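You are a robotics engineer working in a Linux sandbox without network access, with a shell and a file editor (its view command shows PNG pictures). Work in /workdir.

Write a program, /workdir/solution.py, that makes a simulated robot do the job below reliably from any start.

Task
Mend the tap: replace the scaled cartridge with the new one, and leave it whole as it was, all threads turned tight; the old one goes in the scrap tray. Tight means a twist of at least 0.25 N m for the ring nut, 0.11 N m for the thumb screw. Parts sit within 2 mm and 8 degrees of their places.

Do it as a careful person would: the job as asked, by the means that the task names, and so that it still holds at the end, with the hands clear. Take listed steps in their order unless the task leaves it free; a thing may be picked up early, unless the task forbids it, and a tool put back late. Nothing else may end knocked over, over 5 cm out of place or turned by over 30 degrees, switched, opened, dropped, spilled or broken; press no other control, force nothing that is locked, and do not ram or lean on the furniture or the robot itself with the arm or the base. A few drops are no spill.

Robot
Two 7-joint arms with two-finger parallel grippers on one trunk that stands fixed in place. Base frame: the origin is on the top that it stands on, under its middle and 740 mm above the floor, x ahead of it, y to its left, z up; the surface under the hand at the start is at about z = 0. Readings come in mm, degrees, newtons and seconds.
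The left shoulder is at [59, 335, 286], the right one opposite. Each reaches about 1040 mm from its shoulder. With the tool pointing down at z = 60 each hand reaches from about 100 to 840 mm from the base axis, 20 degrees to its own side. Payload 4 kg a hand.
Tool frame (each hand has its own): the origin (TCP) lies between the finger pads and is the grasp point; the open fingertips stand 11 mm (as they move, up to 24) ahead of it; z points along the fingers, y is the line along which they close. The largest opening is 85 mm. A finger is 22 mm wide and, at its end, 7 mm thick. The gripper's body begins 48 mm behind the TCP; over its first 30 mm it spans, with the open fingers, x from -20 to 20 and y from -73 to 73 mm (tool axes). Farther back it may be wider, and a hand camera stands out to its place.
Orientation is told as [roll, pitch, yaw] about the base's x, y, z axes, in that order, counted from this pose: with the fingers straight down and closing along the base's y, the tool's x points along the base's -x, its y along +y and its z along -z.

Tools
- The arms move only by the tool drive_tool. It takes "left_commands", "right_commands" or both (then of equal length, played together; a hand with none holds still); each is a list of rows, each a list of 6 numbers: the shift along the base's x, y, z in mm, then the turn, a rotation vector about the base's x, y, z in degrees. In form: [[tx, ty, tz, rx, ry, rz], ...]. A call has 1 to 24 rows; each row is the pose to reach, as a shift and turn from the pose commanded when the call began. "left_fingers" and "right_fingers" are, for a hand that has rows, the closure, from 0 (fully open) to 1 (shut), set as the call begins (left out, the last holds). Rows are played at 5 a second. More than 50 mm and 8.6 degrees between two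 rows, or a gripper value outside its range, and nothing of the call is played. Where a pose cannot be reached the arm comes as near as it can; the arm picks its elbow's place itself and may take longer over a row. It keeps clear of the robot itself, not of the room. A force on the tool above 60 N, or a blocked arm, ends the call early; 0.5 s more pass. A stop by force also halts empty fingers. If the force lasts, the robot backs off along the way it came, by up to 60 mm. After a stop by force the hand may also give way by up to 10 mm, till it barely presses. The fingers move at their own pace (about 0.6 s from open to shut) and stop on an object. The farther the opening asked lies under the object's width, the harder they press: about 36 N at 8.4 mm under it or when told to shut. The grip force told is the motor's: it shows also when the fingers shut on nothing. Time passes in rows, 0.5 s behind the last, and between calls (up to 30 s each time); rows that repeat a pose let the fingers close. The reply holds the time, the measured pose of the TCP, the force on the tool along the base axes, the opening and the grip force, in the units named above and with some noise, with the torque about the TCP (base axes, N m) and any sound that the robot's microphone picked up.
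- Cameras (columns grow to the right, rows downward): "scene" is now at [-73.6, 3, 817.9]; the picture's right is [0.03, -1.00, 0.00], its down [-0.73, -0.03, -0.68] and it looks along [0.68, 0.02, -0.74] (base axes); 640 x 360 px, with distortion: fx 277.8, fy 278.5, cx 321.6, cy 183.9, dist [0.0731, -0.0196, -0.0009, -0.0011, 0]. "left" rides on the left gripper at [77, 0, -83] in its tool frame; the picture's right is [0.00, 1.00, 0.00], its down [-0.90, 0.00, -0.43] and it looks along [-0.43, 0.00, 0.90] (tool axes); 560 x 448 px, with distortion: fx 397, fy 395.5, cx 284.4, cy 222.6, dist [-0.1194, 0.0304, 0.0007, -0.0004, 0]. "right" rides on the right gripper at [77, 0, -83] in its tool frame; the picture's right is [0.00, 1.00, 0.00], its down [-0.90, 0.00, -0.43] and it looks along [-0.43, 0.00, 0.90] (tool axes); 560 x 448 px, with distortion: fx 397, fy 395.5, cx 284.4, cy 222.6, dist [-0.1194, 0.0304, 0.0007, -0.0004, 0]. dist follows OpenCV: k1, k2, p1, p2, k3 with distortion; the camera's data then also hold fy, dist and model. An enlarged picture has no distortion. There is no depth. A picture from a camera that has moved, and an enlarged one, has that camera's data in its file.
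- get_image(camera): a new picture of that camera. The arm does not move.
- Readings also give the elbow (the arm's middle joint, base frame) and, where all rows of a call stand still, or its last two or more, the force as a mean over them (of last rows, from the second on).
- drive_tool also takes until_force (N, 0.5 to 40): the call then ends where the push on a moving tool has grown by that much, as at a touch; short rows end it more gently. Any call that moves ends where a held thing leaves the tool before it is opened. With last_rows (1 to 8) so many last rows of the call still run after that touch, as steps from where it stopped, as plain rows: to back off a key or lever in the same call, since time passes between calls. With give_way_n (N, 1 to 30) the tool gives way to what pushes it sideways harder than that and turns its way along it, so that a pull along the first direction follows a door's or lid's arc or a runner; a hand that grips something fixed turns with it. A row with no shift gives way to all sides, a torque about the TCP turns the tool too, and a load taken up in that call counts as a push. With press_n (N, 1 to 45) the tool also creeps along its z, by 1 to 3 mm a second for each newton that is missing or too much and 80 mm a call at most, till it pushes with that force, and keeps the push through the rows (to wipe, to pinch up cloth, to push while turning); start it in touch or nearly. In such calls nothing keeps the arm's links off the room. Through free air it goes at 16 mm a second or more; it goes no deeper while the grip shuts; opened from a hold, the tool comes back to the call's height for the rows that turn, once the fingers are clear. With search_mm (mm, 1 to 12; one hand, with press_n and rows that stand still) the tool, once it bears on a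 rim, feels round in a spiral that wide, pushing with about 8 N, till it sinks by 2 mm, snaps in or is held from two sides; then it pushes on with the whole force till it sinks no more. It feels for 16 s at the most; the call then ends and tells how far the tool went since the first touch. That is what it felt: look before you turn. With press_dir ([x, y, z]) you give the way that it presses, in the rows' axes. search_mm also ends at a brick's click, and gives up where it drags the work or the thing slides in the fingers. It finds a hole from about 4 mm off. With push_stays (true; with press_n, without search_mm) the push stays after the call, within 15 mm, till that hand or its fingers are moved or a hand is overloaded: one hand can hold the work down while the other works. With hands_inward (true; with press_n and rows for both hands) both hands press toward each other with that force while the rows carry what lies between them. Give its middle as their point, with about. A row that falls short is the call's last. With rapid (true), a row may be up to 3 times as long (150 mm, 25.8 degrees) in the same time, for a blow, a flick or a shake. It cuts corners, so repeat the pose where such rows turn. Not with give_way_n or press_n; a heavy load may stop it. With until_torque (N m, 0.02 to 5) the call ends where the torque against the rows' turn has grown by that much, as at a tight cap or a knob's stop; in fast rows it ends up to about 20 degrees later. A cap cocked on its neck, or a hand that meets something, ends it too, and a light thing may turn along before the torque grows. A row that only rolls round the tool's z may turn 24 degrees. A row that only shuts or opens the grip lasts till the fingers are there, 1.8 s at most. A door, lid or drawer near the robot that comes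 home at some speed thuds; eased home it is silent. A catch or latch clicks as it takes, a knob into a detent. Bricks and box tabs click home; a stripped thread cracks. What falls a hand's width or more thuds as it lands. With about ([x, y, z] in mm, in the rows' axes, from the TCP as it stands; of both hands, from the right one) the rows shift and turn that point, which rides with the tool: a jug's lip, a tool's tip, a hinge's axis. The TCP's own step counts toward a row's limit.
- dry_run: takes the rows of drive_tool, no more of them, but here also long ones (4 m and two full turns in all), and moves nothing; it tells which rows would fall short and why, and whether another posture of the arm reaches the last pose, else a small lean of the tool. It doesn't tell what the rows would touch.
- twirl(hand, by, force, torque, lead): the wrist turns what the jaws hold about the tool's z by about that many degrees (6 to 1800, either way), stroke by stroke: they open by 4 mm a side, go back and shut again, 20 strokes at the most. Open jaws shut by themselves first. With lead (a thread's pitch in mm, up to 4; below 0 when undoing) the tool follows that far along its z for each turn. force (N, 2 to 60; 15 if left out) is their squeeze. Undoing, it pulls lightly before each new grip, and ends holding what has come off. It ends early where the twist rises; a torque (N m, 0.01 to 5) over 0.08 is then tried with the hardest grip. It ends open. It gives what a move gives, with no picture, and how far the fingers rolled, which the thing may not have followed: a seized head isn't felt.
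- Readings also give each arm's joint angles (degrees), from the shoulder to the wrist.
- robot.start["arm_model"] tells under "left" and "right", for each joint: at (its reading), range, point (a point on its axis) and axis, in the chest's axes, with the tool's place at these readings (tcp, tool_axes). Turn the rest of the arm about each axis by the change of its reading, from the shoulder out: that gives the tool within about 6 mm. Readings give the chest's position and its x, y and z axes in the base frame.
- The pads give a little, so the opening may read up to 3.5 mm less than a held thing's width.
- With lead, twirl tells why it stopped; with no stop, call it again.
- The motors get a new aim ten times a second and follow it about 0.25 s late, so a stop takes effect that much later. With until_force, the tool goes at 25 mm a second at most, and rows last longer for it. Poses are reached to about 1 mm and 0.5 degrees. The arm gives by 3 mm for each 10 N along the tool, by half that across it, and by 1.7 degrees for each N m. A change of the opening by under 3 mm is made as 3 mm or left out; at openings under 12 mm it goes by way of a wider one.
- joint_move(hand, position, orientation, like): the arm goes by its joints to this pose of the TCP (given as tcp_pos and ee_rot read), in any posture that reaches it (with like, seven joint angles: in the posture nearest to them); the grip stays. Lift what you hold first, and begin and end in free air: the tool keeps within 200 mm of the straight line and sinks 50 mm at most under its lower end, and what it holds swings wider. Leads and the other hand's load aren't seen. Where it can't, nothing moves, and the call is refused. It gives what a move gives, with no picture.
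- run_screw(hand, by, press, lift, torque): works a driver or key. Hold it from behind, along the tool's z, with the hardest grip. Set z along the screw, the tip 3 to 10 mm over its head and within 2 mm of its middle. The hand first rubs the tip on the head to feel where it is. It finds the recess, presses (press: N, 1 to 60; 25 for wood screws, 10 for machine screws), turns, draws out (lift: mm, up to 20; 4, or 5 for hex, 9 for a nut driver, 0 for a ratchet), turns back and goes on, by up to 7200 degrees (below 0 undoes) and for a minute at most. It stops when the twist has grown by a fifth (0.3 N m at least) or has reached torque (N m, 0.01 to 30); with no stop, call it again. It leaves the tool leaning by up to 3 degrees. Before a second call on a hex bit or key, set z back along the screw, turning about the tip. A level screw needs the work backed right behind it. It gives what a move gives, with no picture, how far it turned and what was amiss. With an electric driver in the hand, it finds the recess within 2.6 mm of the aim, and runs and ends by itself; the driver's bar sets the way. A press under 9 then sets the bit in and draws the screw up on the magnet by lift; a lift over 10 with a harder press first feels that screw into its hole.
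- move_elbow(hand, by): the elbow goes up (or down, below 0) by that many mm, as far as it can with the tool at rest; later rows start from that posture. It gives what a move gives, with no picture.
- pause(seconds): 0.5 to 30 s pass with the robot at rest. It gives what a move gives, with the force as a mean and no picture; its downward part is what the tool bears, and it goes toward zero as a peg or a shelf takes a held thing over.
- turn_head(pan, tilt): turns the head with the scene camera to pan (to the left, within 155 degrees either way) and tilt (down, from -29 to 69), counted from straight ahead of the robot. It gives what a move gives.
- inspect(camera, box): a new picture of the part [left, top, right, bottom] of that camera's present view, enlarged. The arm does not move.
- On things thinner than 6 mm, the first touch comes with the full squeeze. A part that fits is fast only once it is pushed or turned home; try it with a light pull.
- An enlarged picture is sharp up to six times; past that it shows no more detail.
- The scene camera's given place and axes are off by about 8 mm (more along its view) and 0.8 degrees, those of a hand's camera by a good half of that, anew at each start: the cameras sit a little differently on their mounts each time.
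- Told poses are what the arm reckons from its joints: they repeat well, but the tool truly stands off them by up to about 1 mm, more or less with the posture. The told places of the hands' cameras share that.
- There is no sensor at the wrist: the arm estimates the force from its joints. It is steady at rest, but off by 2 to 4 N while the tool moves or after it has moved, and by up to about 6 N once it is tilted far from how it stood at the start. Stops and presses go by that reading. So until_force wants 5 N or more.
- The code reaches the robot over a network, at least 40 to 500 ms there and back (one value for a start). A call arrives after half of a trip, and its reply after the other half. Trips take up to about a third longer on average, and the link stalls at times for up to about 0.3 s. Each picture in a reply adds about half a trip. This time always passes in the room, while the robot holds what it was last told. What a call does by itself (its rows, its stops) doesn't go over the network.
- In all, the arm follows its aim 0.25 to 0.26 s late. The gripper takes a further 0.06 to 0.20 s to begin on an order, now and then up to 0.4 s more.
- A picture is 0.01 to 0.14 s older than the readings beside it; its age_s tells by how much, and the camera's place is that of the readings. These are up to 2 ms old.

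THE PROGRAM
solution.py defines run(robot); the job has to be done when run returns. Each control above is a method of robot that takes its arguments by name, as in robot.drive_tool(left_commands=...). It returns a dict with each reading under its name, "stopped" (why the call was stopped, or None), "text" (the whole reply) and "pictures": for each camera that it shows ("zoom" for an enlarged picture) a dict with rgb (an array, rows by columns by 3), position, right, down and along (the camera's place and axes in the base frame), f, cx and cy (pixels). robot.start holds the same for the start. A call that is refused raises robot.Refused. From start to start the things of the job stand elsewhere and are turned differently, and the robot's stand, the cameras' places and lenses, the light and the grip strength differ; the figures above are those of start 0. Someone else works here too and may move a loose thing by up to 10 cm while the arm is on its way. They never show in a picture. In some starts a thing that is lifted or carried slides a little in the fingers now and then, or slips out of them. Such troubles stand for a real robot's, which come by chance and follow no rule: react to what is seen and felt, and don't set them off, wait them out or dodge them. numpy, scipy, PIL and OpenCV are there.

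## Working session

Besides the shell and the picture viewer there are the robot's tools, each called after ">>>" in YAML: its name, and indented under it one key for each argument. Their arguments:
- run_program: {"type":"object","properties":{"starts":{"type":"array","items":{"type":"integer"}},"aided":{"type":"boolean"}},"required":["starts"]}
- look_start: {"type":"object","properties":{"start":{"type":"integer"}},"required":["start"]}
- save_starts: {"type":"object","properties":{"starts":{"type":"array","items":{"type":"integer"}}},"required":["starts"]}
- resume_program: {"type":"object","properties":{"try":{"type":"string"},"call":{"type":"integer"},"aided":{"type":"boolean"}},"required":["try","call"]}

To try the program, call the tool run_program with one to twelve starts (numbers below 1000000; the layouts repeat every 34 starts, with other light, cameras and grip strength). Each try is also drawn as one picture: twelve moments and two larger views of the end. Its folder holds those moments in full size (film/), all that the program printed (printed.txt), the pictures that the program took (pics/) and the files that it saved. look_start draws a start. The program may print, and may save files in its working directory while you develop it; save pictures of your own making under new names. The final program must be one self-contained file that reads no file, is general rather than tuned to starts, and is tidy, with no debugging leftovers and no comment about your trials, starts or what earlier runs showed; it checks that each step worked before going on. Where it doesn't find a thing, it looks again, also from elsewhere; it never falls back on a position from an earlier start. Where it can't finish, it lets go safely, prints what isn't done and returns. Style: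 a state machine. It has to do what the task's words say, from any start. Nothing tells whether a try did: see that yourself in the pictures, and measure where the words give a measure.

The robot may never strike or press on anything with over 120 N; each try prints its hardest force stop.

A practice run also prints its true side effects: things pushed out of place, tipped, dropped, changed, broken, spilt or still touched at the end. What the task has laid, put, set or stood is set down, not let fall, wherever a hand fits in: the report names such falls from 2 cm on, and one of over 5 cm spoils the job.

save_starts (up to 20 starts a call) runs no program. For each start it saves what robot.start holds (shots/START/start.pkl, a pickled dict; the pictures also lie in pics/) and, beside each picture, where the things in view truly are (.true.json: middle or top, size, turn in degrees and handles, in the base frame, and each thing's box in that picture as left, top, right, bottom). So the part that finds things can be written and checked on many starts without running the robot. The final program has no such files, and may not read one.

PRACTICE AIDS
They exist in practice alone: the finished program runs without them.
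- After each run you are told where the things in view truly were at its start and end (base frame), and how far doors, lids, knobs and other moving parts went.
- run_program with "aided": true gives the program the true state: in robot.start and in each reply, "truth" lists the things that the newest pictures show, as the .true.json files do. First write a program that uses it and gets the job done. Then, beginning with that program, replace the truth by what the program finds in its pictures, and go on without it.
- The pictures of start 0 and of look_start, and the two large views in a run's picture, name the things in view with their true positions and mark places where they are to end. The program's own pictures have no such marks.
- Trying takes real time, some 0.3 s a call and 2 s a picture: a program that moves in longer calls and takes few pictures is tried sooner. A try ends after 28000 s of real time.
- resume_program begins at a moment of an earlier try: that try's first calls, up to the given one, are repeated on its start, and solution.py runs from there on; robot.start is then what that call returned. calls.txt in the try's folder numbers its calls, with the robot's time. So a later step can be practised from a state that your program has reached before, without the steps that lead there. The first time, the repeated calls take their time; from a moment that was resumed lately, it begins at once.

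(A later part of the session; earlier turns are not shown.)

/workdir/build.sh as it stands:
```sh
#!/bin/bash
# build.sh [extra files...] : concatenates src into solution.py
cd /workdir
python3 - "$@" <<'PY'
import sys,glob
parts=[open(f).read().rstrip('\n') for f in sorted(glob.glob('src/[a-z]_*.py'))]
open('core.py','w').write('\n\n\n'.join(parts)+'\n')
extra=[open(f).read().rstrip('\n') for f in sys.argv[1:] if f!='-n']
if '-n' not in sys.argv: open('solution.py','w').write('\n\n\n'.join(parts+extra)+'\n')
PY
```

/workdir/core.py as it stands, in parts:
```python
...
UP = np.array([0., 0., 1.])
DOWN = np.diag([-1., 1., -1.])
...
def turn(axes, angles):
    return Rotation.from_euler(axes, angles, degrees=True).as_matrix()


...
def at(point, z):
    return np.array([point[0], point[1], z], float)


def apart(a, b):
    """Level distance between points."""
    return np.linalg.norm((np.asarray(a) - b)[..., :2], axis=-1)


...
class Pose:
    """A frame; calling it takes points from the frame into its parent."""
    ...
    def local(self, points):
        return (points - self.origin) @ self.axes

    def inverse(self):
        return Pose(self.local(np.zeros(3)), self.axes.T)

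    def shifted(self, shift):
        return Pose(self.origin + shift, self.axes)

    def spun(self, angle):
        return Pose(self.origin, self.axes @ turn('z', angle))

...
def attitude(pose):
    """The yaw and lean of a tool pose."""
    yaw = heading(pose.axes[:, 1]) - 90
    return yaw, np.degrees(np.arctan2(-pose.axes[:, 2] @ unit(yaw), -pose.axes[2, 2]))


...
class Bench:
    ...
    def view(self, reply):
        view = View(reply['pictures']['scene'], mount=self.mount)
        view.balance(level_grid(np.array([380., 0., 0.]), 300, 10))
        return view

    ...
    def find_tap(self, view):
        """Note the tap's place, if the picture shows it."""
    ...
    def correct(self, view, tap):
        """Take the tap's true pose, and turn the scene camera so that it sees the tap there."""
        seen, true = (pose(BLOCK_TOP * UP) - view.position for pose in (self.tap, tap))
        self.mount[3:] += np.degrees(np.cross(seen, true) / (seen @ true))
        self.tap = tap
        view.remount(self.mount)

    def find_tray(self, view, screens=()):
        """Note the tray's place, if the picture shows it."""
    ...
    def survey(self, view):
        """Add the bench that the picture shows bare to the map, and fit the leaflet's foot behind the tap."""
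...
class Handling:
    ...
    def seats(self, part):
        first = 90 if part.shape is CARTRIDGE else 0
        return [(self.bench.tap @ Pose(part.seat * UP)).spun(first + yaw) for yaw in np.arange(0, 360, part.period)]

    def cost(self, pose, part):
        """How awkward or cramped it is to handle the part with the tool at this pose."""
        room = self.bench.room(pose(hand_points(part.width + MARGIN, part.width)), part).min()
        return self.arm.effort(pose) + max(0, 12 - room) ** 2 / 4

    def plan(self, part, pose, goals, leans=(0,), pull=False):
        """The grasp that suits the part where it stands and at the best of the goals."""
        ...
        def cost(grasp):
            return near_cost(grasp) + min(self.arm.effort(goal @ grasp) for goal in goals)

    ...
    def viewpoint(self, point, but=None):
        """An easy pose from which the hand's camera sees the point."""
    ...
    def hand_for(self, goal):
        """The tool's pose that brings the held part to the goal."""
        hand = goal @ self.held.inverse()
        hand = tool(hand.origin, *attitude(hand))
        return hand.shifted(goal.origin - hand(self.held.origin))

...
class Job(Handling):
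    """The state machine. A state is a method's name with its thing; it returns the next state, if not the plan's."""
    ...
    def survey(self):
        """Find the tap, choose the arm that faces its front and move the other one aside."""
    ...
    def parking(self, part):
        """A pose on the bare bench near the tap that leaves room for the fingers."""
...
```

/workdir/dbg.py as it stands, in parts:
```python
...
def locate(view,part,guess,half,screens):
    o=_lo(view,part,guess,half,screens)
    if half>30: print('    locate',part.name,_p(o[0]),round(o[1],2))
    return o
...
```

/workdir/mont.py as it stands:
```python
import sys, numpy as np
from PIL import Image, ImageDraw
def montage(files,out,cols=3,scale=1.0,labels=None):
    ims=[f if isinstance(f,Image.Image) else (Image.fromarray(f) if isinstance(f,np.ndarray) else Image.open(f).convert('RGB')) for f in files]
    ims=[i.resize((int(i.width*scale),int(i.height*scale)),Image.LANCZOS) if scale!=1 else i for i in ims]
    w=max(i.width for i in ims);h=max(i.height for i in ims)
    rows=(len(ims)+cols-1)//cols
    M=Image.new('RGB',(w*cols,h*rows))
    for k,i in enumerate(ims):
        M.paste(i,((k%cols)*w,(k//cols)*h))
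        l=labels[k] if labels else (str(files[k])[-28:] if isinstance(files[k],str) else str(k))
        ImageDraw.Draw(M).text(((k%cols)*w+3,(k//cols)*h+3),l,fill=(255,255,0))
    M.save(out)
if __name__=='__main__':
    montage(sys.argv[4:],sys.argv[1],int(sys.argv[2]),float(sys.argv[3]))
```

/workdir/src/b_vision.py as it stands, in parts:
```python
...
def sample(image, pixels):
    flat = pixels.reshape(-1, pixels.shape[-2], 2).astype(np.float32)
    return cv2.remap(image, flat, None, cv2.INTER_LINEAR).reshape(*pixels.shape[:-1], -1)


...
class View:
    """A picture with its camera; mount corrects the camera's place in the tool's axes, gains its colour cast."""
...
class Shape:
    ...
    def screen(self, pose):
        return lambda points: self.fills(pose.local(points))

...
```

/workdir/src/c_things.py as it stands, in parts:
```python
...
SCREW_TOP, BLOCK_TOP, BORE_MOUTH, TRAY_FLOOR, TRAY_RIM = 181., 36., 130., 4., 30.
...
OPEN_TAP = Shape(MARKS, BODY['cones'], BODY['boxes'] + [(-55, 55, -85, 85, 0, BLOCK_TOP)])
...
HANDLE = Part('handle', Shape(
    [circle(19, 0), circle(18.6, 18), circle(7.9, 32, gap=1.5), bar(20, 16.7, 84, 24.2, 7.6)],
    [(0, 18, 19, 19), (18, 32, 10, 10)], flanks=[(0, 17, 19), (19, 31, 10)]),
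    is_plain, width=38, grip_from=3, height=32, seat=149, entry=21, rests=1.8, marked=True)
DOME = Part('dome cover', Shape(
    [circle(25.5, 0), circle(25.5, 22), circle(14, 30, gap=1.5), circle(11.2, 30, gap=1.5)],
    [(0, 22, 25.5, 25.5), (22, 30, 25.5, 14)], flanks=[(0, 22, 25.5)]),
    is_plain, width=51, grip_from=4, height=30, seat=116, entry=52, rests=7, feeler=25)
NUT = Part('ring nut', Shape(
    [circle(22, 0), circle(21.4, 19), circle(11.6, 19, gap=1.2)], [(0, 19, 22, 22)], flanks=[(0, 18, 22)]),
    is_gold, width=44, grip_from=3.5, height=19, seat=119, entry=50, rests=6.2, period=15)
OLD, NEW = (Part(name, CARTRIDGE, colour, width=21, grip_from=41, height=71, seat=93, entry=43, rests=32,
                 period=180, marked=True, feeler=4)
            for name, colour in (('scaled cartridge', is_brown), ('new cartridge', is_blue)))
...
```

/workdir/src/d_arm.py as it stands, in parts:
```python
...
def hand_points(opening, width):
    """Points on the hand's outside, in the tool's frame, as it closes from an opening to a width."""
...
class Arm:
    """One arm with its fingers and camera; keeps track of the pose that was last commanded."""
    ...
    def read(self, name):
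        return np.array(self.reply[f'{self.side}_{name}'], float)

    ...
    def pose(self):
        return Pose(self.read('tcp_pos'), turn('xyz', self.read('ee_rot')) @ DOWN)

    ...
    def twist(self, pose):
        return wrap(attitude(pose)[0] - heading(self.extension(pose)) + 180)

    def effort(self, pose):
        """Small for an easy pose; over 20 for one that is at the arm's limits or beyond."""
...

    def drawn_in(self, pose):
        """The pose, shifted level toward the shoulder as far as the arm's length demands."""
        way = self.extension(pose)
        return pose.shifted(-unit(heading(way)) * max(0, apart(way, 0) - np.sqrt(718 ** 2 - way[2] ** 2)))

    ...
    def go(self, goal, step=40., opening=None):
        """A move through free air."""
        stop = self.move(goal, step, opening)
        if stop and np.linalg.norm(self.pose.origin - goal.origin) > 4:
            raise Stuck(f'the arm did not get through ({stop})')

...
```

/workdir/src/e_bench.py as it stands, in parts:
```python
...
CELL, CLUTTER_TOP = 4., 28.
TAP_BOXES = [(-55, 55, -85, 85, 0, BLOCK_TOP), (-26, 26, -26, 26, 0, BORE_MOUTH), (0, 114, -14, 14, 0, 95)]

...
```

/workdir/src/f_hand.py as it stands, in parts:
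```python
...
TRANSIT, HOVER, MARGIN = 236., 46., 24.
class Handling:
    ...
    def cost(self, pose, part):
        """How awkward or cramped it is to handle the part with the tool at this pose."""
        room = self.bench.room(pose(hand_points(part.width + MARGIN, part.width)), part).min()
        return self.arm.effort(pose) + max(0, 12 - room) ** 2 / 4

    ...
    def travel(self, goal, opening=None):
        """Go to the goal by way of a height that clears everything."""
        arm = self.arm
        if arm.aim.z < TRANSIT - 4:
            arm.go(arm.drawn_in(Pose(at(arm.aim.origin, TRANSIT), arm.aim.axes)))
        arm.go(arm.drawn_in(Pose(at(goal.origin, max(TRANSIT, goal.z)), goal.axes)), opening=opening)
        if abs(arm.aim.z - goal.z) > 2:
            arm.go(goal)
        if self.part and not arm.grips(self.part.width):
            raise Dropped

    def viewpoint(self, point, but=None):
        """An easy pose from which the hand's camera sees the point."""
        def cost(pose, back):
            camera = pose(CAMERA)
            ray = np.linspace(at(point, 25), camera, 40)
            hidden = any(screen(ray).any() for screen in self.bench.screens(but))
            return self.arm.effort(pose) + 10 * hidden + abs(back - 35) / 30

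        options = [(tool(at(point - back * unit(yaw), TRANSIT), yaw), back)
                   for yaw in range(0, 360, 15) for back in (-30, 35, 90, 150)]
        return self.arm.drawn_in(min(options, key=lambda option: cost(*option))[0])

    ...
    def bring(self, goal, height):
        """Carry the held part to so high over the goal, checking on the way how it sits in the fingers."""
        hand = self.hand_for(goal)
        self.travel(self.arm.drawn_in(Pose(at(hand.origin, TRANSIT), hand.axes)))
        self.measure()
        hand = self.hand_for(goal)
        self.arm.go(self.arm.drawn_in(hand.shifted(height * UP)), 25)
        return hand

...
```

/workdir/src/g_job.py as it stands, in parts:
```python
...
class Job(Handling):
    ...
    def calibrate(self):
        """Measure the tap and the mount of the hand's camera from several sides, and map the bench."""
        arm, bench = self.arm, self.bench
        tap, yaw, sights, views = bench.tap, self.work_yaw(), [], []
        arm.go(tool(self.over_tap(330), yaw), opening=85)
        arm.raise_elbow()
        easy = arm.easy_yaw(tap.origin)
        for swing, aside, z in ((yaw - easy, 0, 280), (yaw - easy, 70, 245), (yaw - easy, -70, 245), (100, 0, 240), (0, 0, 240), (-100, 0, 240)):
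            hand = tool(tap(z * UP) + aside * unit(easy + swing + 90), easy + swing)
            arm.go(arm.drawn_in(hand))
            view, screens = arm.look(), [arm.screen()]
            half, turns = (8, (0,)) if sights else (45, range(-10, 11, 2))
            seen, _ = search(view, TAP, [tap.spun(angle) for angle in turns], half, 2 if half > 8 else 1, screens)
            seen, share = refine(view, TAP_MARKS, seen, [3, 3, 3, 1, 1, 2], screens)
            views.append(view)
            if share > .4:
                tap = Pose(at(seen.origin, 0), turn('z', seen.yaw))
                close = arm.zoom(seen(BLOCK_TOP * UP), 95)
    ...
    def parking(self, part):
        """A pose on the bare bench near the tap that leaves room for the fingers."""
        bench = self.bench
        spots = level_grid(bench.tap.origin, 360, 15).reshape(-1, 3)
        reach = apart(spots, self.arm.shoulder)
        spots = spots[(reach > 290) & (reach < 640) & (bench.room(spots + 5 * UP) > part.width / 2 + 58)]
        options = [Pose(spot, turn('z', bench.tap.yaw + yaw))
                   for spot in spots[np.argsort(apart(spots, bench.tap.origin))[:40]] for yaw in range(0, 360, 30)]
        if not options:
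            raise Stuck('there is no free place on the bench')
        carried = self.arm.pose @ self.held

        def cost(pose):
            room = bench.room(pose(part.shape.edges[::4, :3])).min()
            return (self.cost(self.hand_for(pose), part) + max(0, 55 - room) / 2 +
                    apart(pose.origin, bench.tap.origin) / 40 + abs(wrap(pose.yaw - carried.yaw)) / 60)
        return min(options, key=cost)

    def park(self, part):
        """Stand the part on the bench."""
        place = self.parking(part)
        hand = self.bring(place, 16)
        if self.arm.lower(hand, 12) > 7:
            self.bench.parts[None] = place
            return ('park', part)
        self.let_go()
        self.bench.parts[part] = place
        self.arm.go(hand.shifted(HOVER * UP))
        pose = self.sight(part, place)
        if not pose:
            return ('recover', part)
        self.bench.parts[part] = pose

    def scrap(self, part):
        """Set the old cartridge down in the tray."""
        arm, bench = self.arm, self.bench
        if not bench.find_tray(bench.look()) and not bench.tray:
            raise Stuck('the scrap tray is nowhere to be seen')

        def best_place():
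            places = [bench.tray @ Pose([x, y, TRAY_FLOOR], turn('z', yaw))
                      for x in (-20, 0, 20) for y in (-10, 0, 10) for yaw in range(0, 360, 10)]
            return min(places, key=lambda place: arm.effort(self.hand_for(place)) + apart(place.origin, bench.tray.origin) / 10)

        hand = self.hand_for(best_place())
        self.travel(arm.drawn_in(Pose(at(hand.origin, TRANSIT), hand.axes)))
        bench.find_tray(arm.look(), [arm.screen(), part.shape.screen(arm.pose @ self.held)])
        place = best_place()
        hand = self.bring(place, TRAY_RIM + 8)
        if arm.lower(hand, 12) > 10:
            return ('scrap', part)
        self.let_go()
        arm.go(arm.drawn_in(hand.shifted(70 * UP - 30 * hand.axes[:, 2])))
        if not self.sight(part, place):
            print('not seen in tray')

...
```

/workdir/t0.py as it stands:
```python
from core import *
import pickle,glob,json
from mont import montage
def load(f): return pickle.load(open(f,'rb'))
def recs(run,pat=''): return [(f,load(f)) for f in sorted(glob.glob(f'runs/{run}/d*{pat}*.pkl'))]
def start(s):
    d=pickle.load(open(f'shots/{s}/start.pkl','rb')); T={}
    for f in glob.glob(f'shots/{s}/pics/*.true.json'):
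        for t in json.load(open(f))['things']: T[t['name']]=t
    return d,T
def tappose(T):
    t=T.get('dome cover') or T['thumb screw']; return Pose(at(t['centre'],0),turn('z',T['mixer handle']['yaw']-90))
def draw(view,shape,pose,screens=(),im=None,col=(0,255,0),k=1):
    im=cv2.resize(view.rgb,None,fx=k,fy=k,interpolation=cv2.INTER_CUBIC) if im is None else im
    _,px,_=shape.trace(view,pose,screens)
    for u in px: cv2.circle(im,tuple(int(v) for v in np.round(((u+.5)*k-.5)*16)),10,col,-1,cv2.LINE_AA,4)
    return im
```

```bash
cd /workdir && cat > t4.py <<'EOF'
from t0 import *
import time,sys
class R:
    class Refused(Exception): pass
def setup(s):
    d,T=start(s); r=R(); r.start=d; j=Job(r); b=j.bench; v=b.view(d); tap=tappose(T)
    b.find_tap(v); b.correct(v,tap); b.survey(v); b.find_tray(v)
    j.arm=Arm(r,'left' if tap([150,0,0])[1]>0 else 'right')
    c=T['new cartridge']; b.parts[NEW]=Pose(at(c['centre'],0),turn('z',c['yaw']))
    return j,T
def show(j,h,part): return f'{np.round(h.origin).astype(int)} att {np.round(attitude(h)).astype(int)} tw {j.arm.twist(h):.0f} eff {j.arm.effort(h):.1f} cost {j.cost(h,part):.1f}'
if __name__=='__main__':
  for s in map(int,sys.argv[1:]):
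    j,T=setup(s); b=j.bench; t=time.time()
    print(s,j.arm.side,j.arm.shoulder,'tray err',np.round(b.tray.origin-T['scrap']['top']))
    for part in (HANDLE,DOME,NUT,OLD):
        seat=j.seats(part)[0]
        goals=[b.tray.shifted(4*UP).spun(y) for y in range(0,360,15)] if part is OLD else [seat]
        g=j.plan(part,seat,goals,range(-15,41,5) if part.feeler else (0,),pull=part.feeler>0); j.held=g.inverse(); j.part=part
        h=seat@g; j.arm.reply=dict(j.arm.reply); j.arm.reply[j.arm.side+'_tcp_pos']=h.origin; j.arm.reply[j.arm.side+'_ee_rot']=Rotation.from_matrix(h.axes@DOWN.T).as_euler('xyz',degrees=True)
        p=min(goals,key=lambda q:j.arm.effort(j.hand_for(q))) if part is OLD else j.parking(part)
        print('  off',part.name[:6],show(j,h,part),'->',np.round(b.tap.local(p.origin))[:2],show(j,j.hand_for(p),part))
        if part is not OLD: b.parts[part]=p
    for part in (NEW,NUT,DOME,HANDLE):
        p=b.parts[part]; g=j.plan(part,p,j.seats(part),(0,) if part is HANDLE else range(-30,31,5)); vp=j.viewpoint(p.origin,part)
        seat=min(j.seats(part),key=lambda q:j.cost(q@g,part))
        print('  on ',part.name[:6],show(j,p@g,part),'->',show(j,seat@g,part),'view',round(apart(vp.origin,p.origin)),round(j.arm.twist(vp))); b.parts.pop(part)
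    print(round(time.time()-t,1))
EOF
python3 t4.py 0 2 26 5 12 29
```

```text
0 right [  60.  -329.9  285.7] tray err [-2.  2. -4.]
  off handle [600  30 175] att [-90   0] tw 56 eff 0.5 cost 0.5 -> [195.  30.] [ 630 -165   26] att [-120    0] tw 44 eff 0.3 cost 0.3
  off dome c [593  30 144] att [-180   30] tw -44 eff 3.3 cost 3.4 -> [ 165. -150.] [ 443 -135   28] att [-180   30] tw -41 eff 3.3 cost 3.3
  off ring n [600  30 145] att [-180    0] tw -34 eff 0.2 cost 4.2 -> [ -90. -210.] [390 120  26] att [-180    0] tw -54 eff 0.5 cost 0.5
  off scaled [592  23 160] att [-140   35] tw 9 eff 3.5 cost 19.5 -> [ 28. 288.] [879  -2  71] att [-155   35] tw 4 eff 3.5 cost 3.5
  on  new ca [532 -74  65] att [-173    0] tw -21 eff 0.1 cost 0.1 -> [600  30 158] att [-120    0] tw 26 eff 0.1 cost 16.1 view 35 1
  on  ring n [390 120  26] att [-130    0] tw -4 eff 0.0 cost 0.0 -> [600  30 145] att [-175    0] tw -29 eff 0.1 cost 6.6 view 35 6
  on  dome c [ 450 -135   25] att [-150    0] tw 3 eff 0.0 cost 0.0 -> [600  30 141] att [-150    0] tw -4 eff 0.0 cost 22.7 view 35 3
  on  handle [ 630 -165   26] att [-120    0] tw 44 eff 0.3 cost 0.3 -> [600  30 175] att [-90   0] tw 56 eff 0.5 cost 0.5 view 35 -1
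5.9
2 left [ 59.9 330.1 285.9] tray err [ 2.  2. -4.]
  off handle [380 250 175] att [-180    0] tw 14 eff 0.0 cost 0.0 -> [120. 135.] [260 115  26] att [-180    0] tw 47 eff 0.3 cost 0.3
  off dome c [380 250 141] att [-180    0] tw 14 eff 0.0 cost 0.1 -> [-105. -255.] [485 505  25] att [-180    0] tw -22 eff 0.1 cost 0.1
  off ring n [380 250 145] att [-180    0] tw 14 eff 0.0 cost 4.0 -> [165. 240.] [215  10  26] att [-180    0] tw 64 eff 0.6 cost 0.6
  off scaled [380 250 158] att [-190    0] tw 4 eff 0.0 cost 16.0 -> [ 28. 288.] [352 -38  69] att [-235    0] tw -3 eff 0.0 cost 0.0
  on  new ca [235 344  67] att [-193  -15] tw -12 eff 1.5 cost 1.5 -> [385 251 160] att [-170  -15] tw 19 eff 1.6 cost 17.6 view 35 -4
  on  ring n [215  10  26] att [-240    0] tw 4 eff 0.0 cost 0.0 -> [380 250 145] att [-180    0] tw 14 eff 0.0 cost 4.0 view 35 4
  on  dome c [485 505  25] att [-180    0] tw -22 eff 0.1 cost 0.1 -> [380 250 141] att [-180    0] tw 14 eff 0.0 cost 0.1 view 35 -7
  on  handle [260 115  26] att [-180    0] tw 47 eff 0.3 cost 0.3 -> [380 250 175] att [-180    0] tw 14 eff 0.0 cost 0.0 view 35 2
5.3
26 right [  60.1 -330.   285.8] tray err [-2. 13. -4.]
  off handle [ 380 -250  175] att [-180    0] tw -14 eff 0.0 cost 0.0 -> [ 120. -135.] [ 260 -115   26] att [-180    0] tw -47 eff 0.3 cost 0.3
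  off dome c [ 380 -250  141] att [-180    0] tw -14 eff 0.0 cost 0.1 -> [ 150. -240.] [230 -10  25] att [-180    0] tw -62 eff 0.6 cost 0.6
  off ring n [ 380 -250  145] att [-180    0] tw -14 eff 0.0 cost 4.0 -> [-135.  285.] [ 515 -535   26] att [-180    0] tw 24 eff 0.1 cost 0.1
  off scaled [ 380 -250  158] att [-170    0] tw -4 eff 0.0 cost 16.0 -> [ 32. 277.] [ 348 -527   69] att [-215    0] tw -1 eff 0.0 cost 0.0
  on  new ca [ 274 -211   66] att [-80  -5] tw 65 eff 1.2 cost 1.2 -> [ 380 -248  159] att [-80  -5] tw 81 eff 1.5 cost 17.5 view 35 1
  on  ring n [ 515 -535   26] att [-210    0] tw -6 eff 0.0 cost 0.0 -> [ 380 -250  145] att [-180    0] tw -14 eff 0.0 cost 4.0 view 35 -5
  on  dome c [230 -10  25] att [-140    0] tw -22 eff 0.1 cost 0.1 -> [ 380 -250  141] att [-140    0] tw 26 eff 0.1 cost 21.6 view 35 -2
  on  handle [ 260 -115   26] att [-180    0] tw -47 eff 0.3 cost 0.3 -> [ 380 -250  175] att [-180    0] tw -14 eff 0.0 cost 0.0 view 35 -2
5.6
5 right [  60.1 -330.   285.9] tray err [-2. -2. -4.]
  off handle [500  30 175] att [-90   0] tw 51 eff 0.4 cost 0.4 -> [ 135. -105.] [ 395 -105   26] att [-90   0] tw 56 eff 0.5 cost 0.5
  off dome c [496  30 143] att [-180   15] tw -45 eff 1.8 cost 1.9 -> [210.  -0.] [ 496 -180   27] att [-180   15] tw -23 eff 1.6 cost 1.6
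  off ring n [500  30 145] att [-180    0] tw -39 eff 0.2 cost 4.2 -> [180. 135.] [ 635 -150   26] att [-180    0] tw -17 eff 0.0 cost 0.0
  off scaled [495  26 160] att [-140   20] tw 1 eff 2.0 cost 18.0 -> [ 32. 288.] [782  -5  71] att [-155   20] tw 1 eff 2.0 cost 2.0
  on  new ca [448 109  65] att [-89   0] tw 42 eff 0.3 cost 0.3 -> [500  30 158] att [-170    0] tw -29 eff 0.1 cost 16.1 view 35 -3
  on  ring n [ 635 -150   26] att [-160    0] tw 3 eff 0.0 cost 0.0 -> [500  30 145] att [-175    0] tw -34 eff 0.2 cost 6.7 view 35 -2
  on  dome c [ 500 -180   25] att [-150    0] tw 11 eff 0.0 cost 0.0 -> [500  30 141] att [-150    0] tw -9 eff 0.0 cost 22.7 view 35 -4
  on  handle [ 395 -105   26] att [-90   0] tw 56 eff 0.5 cost 0.5 -> [500  30 175] att [-90   0] tw 51 eff 0.4 cost 0.4 view 35 -4
5.7
12 right [  60.  -330.1  285.9] tray err [-9.  2. -4.]
  off handle [500  30 175] att [-90   0] tw 51 eff 0.4 cost 0.4 -> [ 135. -105.] [ 395 -105   26] att [-90   0] tw 56 eff 0.5 cost 0.5
  off dome c [496  30 143] att [-180   15] tw -45 eff 1.8 cost 1.9 -> [210.  -0.] [ 496 -180   27] att [-180   15] tw -23 eff 1.6 cost 1.6
  off ring n [500  30 145] att [-180    0] tw -39 eff 0.2 cost 4.2 -> [180. 135.] [ 635 -150   26] att [-180    0] tw -17 eff 0.0 cost 0.0
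  off scaled [496  27 160] att [-140   15] tw 1 eff 1.5 cost 17.5 -> [ 28. 281.] [777   0  71] att [-155   15] tw 0 eff 1.5 cost 1.5
  on  new ca [ 226 -173   66] att [-135   -5] tw 1 eff 0.5 cost 0.5 -> [501  31 159] att [-140   -5] tw 1 eff 0.5 cost 16.5 view 35 1
  on  ring n [ 635 -150   26] att [-160    0] tw 3 eff 0.0 cost 0.0 -> [500  30 145] att [-175    0] tw -34 eff 0.2 cost 6.7 view 35 -2
  on  dome c [ 500 -180   25] att [-150    0] tw 11 eff 0.0 cost 0.0 -> [500  30 141] att [-150    0] tw -9 eff 0.0 cost 22.7 view 35 -4
  on  handle [ 395 -105   26] att [-90   0] tw 56 eff 0.5 cost 0.5 -> [500  30 175] att [-90   0] tw 51 eff 0.4 cost 0.4 view 35 -4
5.4
29 right [  60.  -330.   285.7] tray err [ 1.  4. -4.]
  off handle [ 380 -250  175] att [-180    0] tw -14 eff 0.0 cost 0.0 -> [ 120. -135.] [ 260 -115   26] att [-180    0] tw -47 eff 0.3 cost 0.3
  off dome c [ 380 -250  141] att [-180    0] tw -14 eff 0.0 cost 0.1 -> [ 150. -240.] [230 -10  25] att [-180    0] tw -62 eff 0.6 cost 0.6
  off ring n [ 380 -250  145] att [-180    0] tw -14 eff 0.0 cost 4.0 -> [-105. -255.] [485   5  26] att [-180    0] tw -38 eff 0.2 cost 0.2
  off scaled [ 380 -250  158] att [-170    0] tw -4 eff 0.0 cost 16.0 -> [ 29. 286.] [ 351 -536   69] att [-215    0] tw 0 eff 0.0 cost 0.0
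  on  new ca [ 395 -118   65] att [-112    0] tw 36 eff 0.2 cost 0.2 -> [ 380 -250  158] att [-200    0] tw -34 eff 0.2 cost 16.2 view 35 -2
  on  ring n [485   5  26] att [-140    0] tw 2 eff 0.0 cost 0.0 -> [ 380 -250  145] att [-185    0] tw -19 eff 0.1 cost 6.5 view 35 6
  on  dome c [230 -10  25] att [-140    0] tw -22 eff 0.1 cost 0.1 -> [ 380 -250  141] att [-140    0] tw 26 eff 0.1 cost 21.6 view 35 -2
  on  handle [ 260 -115   26] att [-180    0] tw -47 eff 0.3 cost 0.3 -> [ 380 -250  175] att [-180    0] tw -14 eff 0.0 cost 0.0 view 35 -2
5.1
```

```bash
cd /workdir && python3 - <<'EOF'
p='src/f_hand.py'; s=open(p).read()
s=s.replace('''        room = self.bench.room(pose(hand_points(part.width + MARGIN, part.width)), part).min()
''','''        if apart(pose.origin, self.bench.tap.origin) < 25:
            return self.arm.effort(pose)
        room = self.bench.room(pose(hand_points(part.width + MARGIN, part.width)), part).min()
''')
open(p,'w').write(s)
p='src/e_bench.py'; s=open(p).read()
s=s.replace("(-26, 26, -26, 26, 0, BORE_MOUTH)","(-25, 25, -25, 25, 0, 160)")
open(p,'w').write(s)
p='src/g_job.py'; s=open(p).read()
s=s.replace("spots[np.argsort(apart(spots, bench.tap.origin))[:40]]","spots[np.argsort(apart(spots, front))[:40]]")
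s=s.replace("        reach = apart(spots, self.arm.shoulder)\n","        reach, front = apart(spots, self.arm.shoulder), bench.tap([100, 0, 0])\n")
s=s.replace("apart(pose.origin, bench.tap.origin) / 40 + abs","apart(pose.origin, front) / 40 + abs")
s=s.replace("            self.bench.parts[None] = place\n","")
open(p,'w').write(s)
EOF
./build.sh dbg.py
```

```text
(no output)
```

>>> run_program:
  starts: [0,2,26]
  aided: true

```text
start 0: the program ran to its end; ended at 11 s after 6 calls; force stops 0; side effects: none; picture: runs/022_start0/film.png
truly, at the start (base frame, mm): new cartridge middle [532.0, -74.0, 36.0], turned 127.0 degrees; mixer handle middle [600.0, -3.0, 162.0], turned 0.0 degrees; dome cover middle [600.0, 30.0, 131.0], turned 0.0 degrees; thumb screw middle [600.0, 30.0, 169.0], turned 0.0 degrees; scrap top [890.0, 0.0, 4.0], turned 0.0 degrees; tap leaflet middle [616.0, 346.0, 133.0], turned 3.0 degrees; cartridge holder middle [385.0, 0.0, 9.0], turned 0.0 degrees
truly, at the end (base frame, mm): new cartridge middle [532.0, -74.0, 36.0], turned 127.0 degrees; mixer handle middle [600.0, -3.0, 162.0], turned 0.0 degrees; dome cover middle [600.0, 30.0, 131.0], turned 0.0 degrees; thumb screw middle [600.0, 30.0, 169.0], turned 0.0 degrees; scrap top [890.0, 0.0, 4.0], turned 0.0 degrees; cartridge holder middle [385.0, 0.0, 9.0], turned 0.0 degrees; tap leaflet middle [616.0, 346.0, 133.0], turned 3.0 degrees; scrap tray middle [890.0, 0.0, 15.0], turned 0.0 degrees
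== survey 
== calibrate t0 j[31.0, 5.0, -3.0, 79.0, 0.0, 96.0, 146.0]
      [8] drive  p[596.3, 28.1, 331.8] r[0.2, 0.2, -87.5] F[-2.1, -1.0, 0.6] w85.2   OUT OF REACH
Stopped: the arm did not get through (out of reach). Not done: calibrate; unscrew the thumb screw; take off the handle; park the handle; take off the dome cover; park the dome cover; unscrew the ring nut; take off the ring nut; park the ring nut; take off the scaled cartridge; scrap the scaled cartridge; fetch the new cartridge; put on the new cartridge; push home the new cartridge; fetch the ring nut; put on the ring nut; tighten the ring nut; fetch the dome cover; put on the dome cover; push home the dome cover; fetch the handle; put on the handle; tighten the thumb screw; check
END {'new cartridge': '[532.0, -74.0, 36.0] y127.0 t0', 'mixer handle': '[600.0, -3.0, 162.0] y0.0 t0', 'dome cover': '[600.0, 30.0, 131.0] y0.0 t0', 'thumb screw': '[600.0, 30.0, 169.0] y0.0 t0', 'cartridge holder': '[385.0, 0.0, 9.0] y0.0 t0', 'tap leaflet': '[616.0, 346.0, 133.0] y3.0 t0', 'scrap tray': '[890.0, 0.0, 15.0] y0.0 t0'}

start 2: the program crashed; ended at 43 s after 31 calls; force stops 0; side effects: none; picture: runs/022_start2/film.png
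truly, at the start (base frame, mm): new cartridge middle [230.0, 345.0, 36.0], turned -113.0 degrees; mixer handle middle [347.0, 250.0, 162.0], turned -90.0 degrees; dome cover middle [380.0, 250.0, 131.0], turned -90.0 degrees; thumb screw middle [380.0, 250.0, 169.0], turned -90.0 degrees; scrap top [350.0, -40.0, 4.0], turned -90.0 degrees; scrap tray middle [350.0, -40.0, 15.0], turned -90.0 degrees; cartridge holder middle [350.0, 465.0, 9.0], turned -90.0 degrees; tap leaflet middle [665.0, 145.0, 133.0], turned -97.0 degrees
truly, at the end (base frame, mm): new cartridge middle [230.0, 345.0, 36.0], turned -113.0 degrees; mixer handle middle [347.0, 250.0, 162.0], turned -90.0 degrees; dome cover middle [380.0, 250.0, 131.0], turned -90.0 degrees; thumb screw middle [380.0, 250.0, 169.0], turned -90.0 degrees; scrap top [350.0, -40.0, 4.0], turned -90.0 degrees; cartridge holder middle [350.0, 465.0, 9.0], turned -90.0 degrees; tap leaflet middle [665.0, 145.0, 133.0], turned -97.0 degrees; scrap tray middle [350.0, -40.0, 15.0], turned -90.0 degrees
== survey 
== calibrate t0 j[-8.0, 15.0, 32.0, 84.0, -8.0, 83.0, -140.0]
      [40] drive  p[381.1, 250.0, 205.1] r[0.0, 0.1, 179.4] F[-0.4, 0.6, 2.1] w5.2 stopped in row 10 (left hand): changed by as much as was ask  
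      [42] drive 8 p[381.1, 250.1, 205.1] r[0.0, 0.1, 179.4] F[-2.3, 1.5, 8.4] w4.7   
    feel (181.0, 6) -0.13
Traceback (most recent call last):
  File "solution.py", line 1315, in run
    _D.job=j=Job(_Spy(robot)); j.run()
                               ~~~~~^^
  File "solution.py", line 986, in run
    state = self.advance(state)
  File "solution.py", line 1291, in _advance
    return _adv(s,state)
  File "solution.py", line 996, in advance
    return getattr(self, state[0])(*state[1:]) or PLAN[self.step + 1]
           ~~~~~~~~~~~~~~~~~~~~~~~^^^^^^^^^^^^
  File "solution.py", line 1285, in new
    o=old(s,*a,**k); after(s,o,*a,**k); return o
  File "solution.py", line 1047, in calibrate
    views[0].balance(bench.cells[bench.clearing > 15][None])
    ~~~~~~~~~~~~~~~~^^^^^^^^^^^^^^^^^^^^^^^^^^^^^^^^^^^^^^^^
  File "solution.py", line 212, in balance
    red, yellow = np.median(chroma(sample(self.rgb, pixels)[self.inside(pixels)]), 1)
                                   ~~~~~~^^^^^^^^^^^^^^^^^^
  File "solution.py", line 119, in sample
    return cv2.remap(image, flat, None, cv2.INTER_LINEAR).reshape(*pixels.shape[:-1], -1)
           ~~~~~~~~~^^^^^^^^^^^^^^^^^^^^^^^^^^^^^^^^^^^^^
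cv2.error: OpenCV(4.12.0) /io/opencv/modules/imgproc/src/imgwarp.cpp:1713: error: (-215:Assertion failed) dst.cols < SHRT_MAX && dst.rows < SHRT_MAX && src.cols < SHRT_MAX && src.rows < SHRT_MAX in function 'remap'

start 26: the program crashed; ended at 47 s after 30 calls; force stops 0; side effects: none; picture: runs/022_start26/film.png
truly, at the start (base frame, mm): new cartridge middle [274.0, -213.0, 36.0], turned 90.0 degrees; mixer handle middle [347.0, -250.0, 162.0], turned -90.0 degrees; dome cover middle [380.0, -250.0, 131.0], turned -90.0 degrees; thumb screw middle [380.0, -250.0, 169.0], turned -90.0 degrees; scrap top [350.0, -540.0, 4.0], turned -90.0 degrees; cartridge holder middle [350.0, -35.0, 9.0], turned -90.0 degrees; scrap tray middle [350.0, -540.0, 15.0], turned -90.0 degrees; tap leaflet middle [626.0, -156.0, 133.0], turned -80.0 degrees
truly, at the end (base frame, mm): new cartridge middle [274.0, -213.0, 36.0], turned 90.0 degrees; mixer handle middle [347.0, -250.0, 162.0], turned -90.0 degrees; dome cover middle [380.0, -250.0, 131.0], turned -90.0 degrees; thumb screw middle [380.0, -250.0, 169.0], turned -90.0 degrees; scrap top [350.0, -540.0, 4.0], turned -90.0 degrees; tap leaflet middle [626.0, -156.0, 133.0], turned -80.0 degrees; cartridge holder middle [350.0, -35.0, 9.0], turned -90.0 degrees; scrap tray middle [350.0, -540.0, 15.0], turned -90.0 degrees
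== survey 
== calibrate t0 j[24.0, 14.0, 58.0, 88.0, -12.0, 85.0, -146.0]
      [44] drive  p[381.2, -249.7, 205.2] r[0.2, -0.1, 180.0] F[-0.4, -1.3, -0.3] w6.0 stopped in row 12 (right hand): changed by as much as was as  
      [46] drive 8 p[381.2, -249.7, 205.2] r[0.1, 0.0, 180.0] F[-2.2, -1.8, 6.4] w6.0   
    feel (181.0, 6) -0.03
Traceback (most recent call last):
  File "solution.py", line 1315, in run
    _D.job=j=Job(_Spy(robot)); j.run()
                               ~~~~~^^
  File "solution.py", line 986, in run
    state = self.advance(state)
  File "solution.py", line 1291, in _advance
    return _adv(s,state)
  File "solution.py", line 996, in advance
    return getattr(self, state[0])(*state[1:]) or PLAN[self.step + 1]
           ~~~~~~~~~~~~~~~~~~~~~~~^^^^^^^^^^^^
  File "solution.py", line 1285, in new
    o=old(s,*a,**k); after(s,o,*a,**k); return o
  File "solution.py", line 1047, in calibrate
    views[0].balance(bench.cells[bench.clearing > 15][None])
    ~~~~~~~~~~~~~~~~^^^^^^^^^^^^^^^^^^^^^^^^^^^^^^^^^^^^^^^^
  File "solution.py", line 212, in balance
    red, yellow = np.median(chroma(sample(self.rgb, pixels)[self.inside(pixels)]), 1)
                                   ~~~~~~^^^^^^^^^^^^^^^^^^
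  File "solution.py", line 119, in sample
    return cv2.remap(image, flat, None, cv2.INTER_LINEAR).reshape(*pixels.shape[:-1], -1)
           ~~~~~~~~~^^^^^^^^^^^^^^^^^^^^^^^^^^^^^^^^^^^^^
cv2.error: OpenCV(4.12.0) /io/opencv/modules/imgproc/src/imgwarp.cpp:1713: error: (-215:Assertion failed) dst.cols < SHRT_MAX && dst.rows < SHRT_MAX && src.cols < SHRT_MAX && src.rows < SHRT_MAX in function 'remap'
```

```bash
cd /workdir && python3 - <<'EOF'
import re
p='src/b_vision.py'; s=open(p).read()
s=s.replace('''    flat = pixels.reshape(-1, pixels.shape[-2], 2).astype(np.float32)
    return cv2.remap(image, flat, None, cv2.INTER_LINEAR).reshape(*pixels.shape[:-1], -1)
''','''    count = pixels.size // 2
    rows = np.resize(pixels.astype(np.float32), (count // 512 + 1, 512, 2))
    return cv2.remap(image, rows, None, cv2.INTER_LINEAR).reshape(-1, 3)[:count].reshape(*pixels.shape[:-1], 3)
''')
open(p,'w').write(s)
p='src/d_arm.py'; s=open(p).read()
s=s.replace('''        """A move through free air."""
''','''        """A move through free air, to the goal or as near as the arm reaches."""
        goal = self.drawn_in(goal)
''')
open(p,'w').write(s)
for p in ('src/f_hand.py','src/g_job.py'):
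    s=open(p).read()
    s=s.replace("arm.go(arm.drawn_in(Pose(at(arm.aim.origin, TRANSIT), arm.aim.axes)))","arm.go(Pose(at(arm.aim.origin, TRANSIT), arm.aim.axes))")
    s=s.replace("arm.go(arm.drawn_in(Pose(at(goal.origin, max(TRANSIT, goal.z)), goal.axes)), opening=opening)","arm.go(Pose(at(goal.origin, max(TRANSIT, goal.z)), goal.axes), opening=opening)")
    s=s.replace("return self.arm.drawn_in(min(options, key=lambda option: cost(*option))[0])","return min(options, key=lambda option: cost(*option))[0]")
    s=s.replace("self.travel(self.arm.drawn_in(Pose(at(hand.origin, TRANSIT), hand.axes)))","self.travel(Pose(at(hand.origin, TRANSIT), hand.axes))")
    s=s.replace("self.travel(arm.drawn_in(Pose(at(hand.origin, TRANSIT), hand.axes)))","self.travel(Pose(at(hand.origin, TRANSIT), hand.axes))")
    s=s.replace("self.arm.go(self.arm.drawn_in(hand.shifted(height * UP)), 25)","self.arm.go(hand.shifted(height * UP), 25)")
    s=s.replace("arm.go(arm.drawn_in(hand))","arm.go(hand)")
    s=s.replace("arm.go(arm.drawn_in(hand.shifted(70 * UP - 30 * hand.axes[:, 2])))","arm.go(hand.shifted(70 * UP - 30 * hand.axes[:, 2]))")
    s=s.replace("bench.cells[bench.clearing > 15][None]","bench.cells[bench.clearing > 15]")
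    s=s.replace("(yaw - easy, 0, 280)","(yaw - easy, 0, 275)")
    assert 'drawn_in' not in s
    open(p,'w').write(s)
EOF
./build.sh dbg.py; cat > t5.py <<'EOF'
from t0 import *
import sys,time
def P(x): return x and Pose(*x)
def V(r,mount=None,gains=None): return View(r['pic'],r['hand'][1],r['mount'] if mount is None else mount,r['gains'] if gains is None else gains)
if __name__=='__main__':
  R=recs('022_start26'); r=R[0][1]; v=V(r); tap=P(r['tap']); t=time.time()
  print(locate(v,NEW,tap,312,[OPEN_TAP.screen(tap)])[0].origin,time.time()-t)
  montage([V(r).rgb for f,r in R],'my/m.png',4,.7)
EOF
python3 t5.py
```

```text
[ 275. -216.    0.] 2.0359582901000977
```

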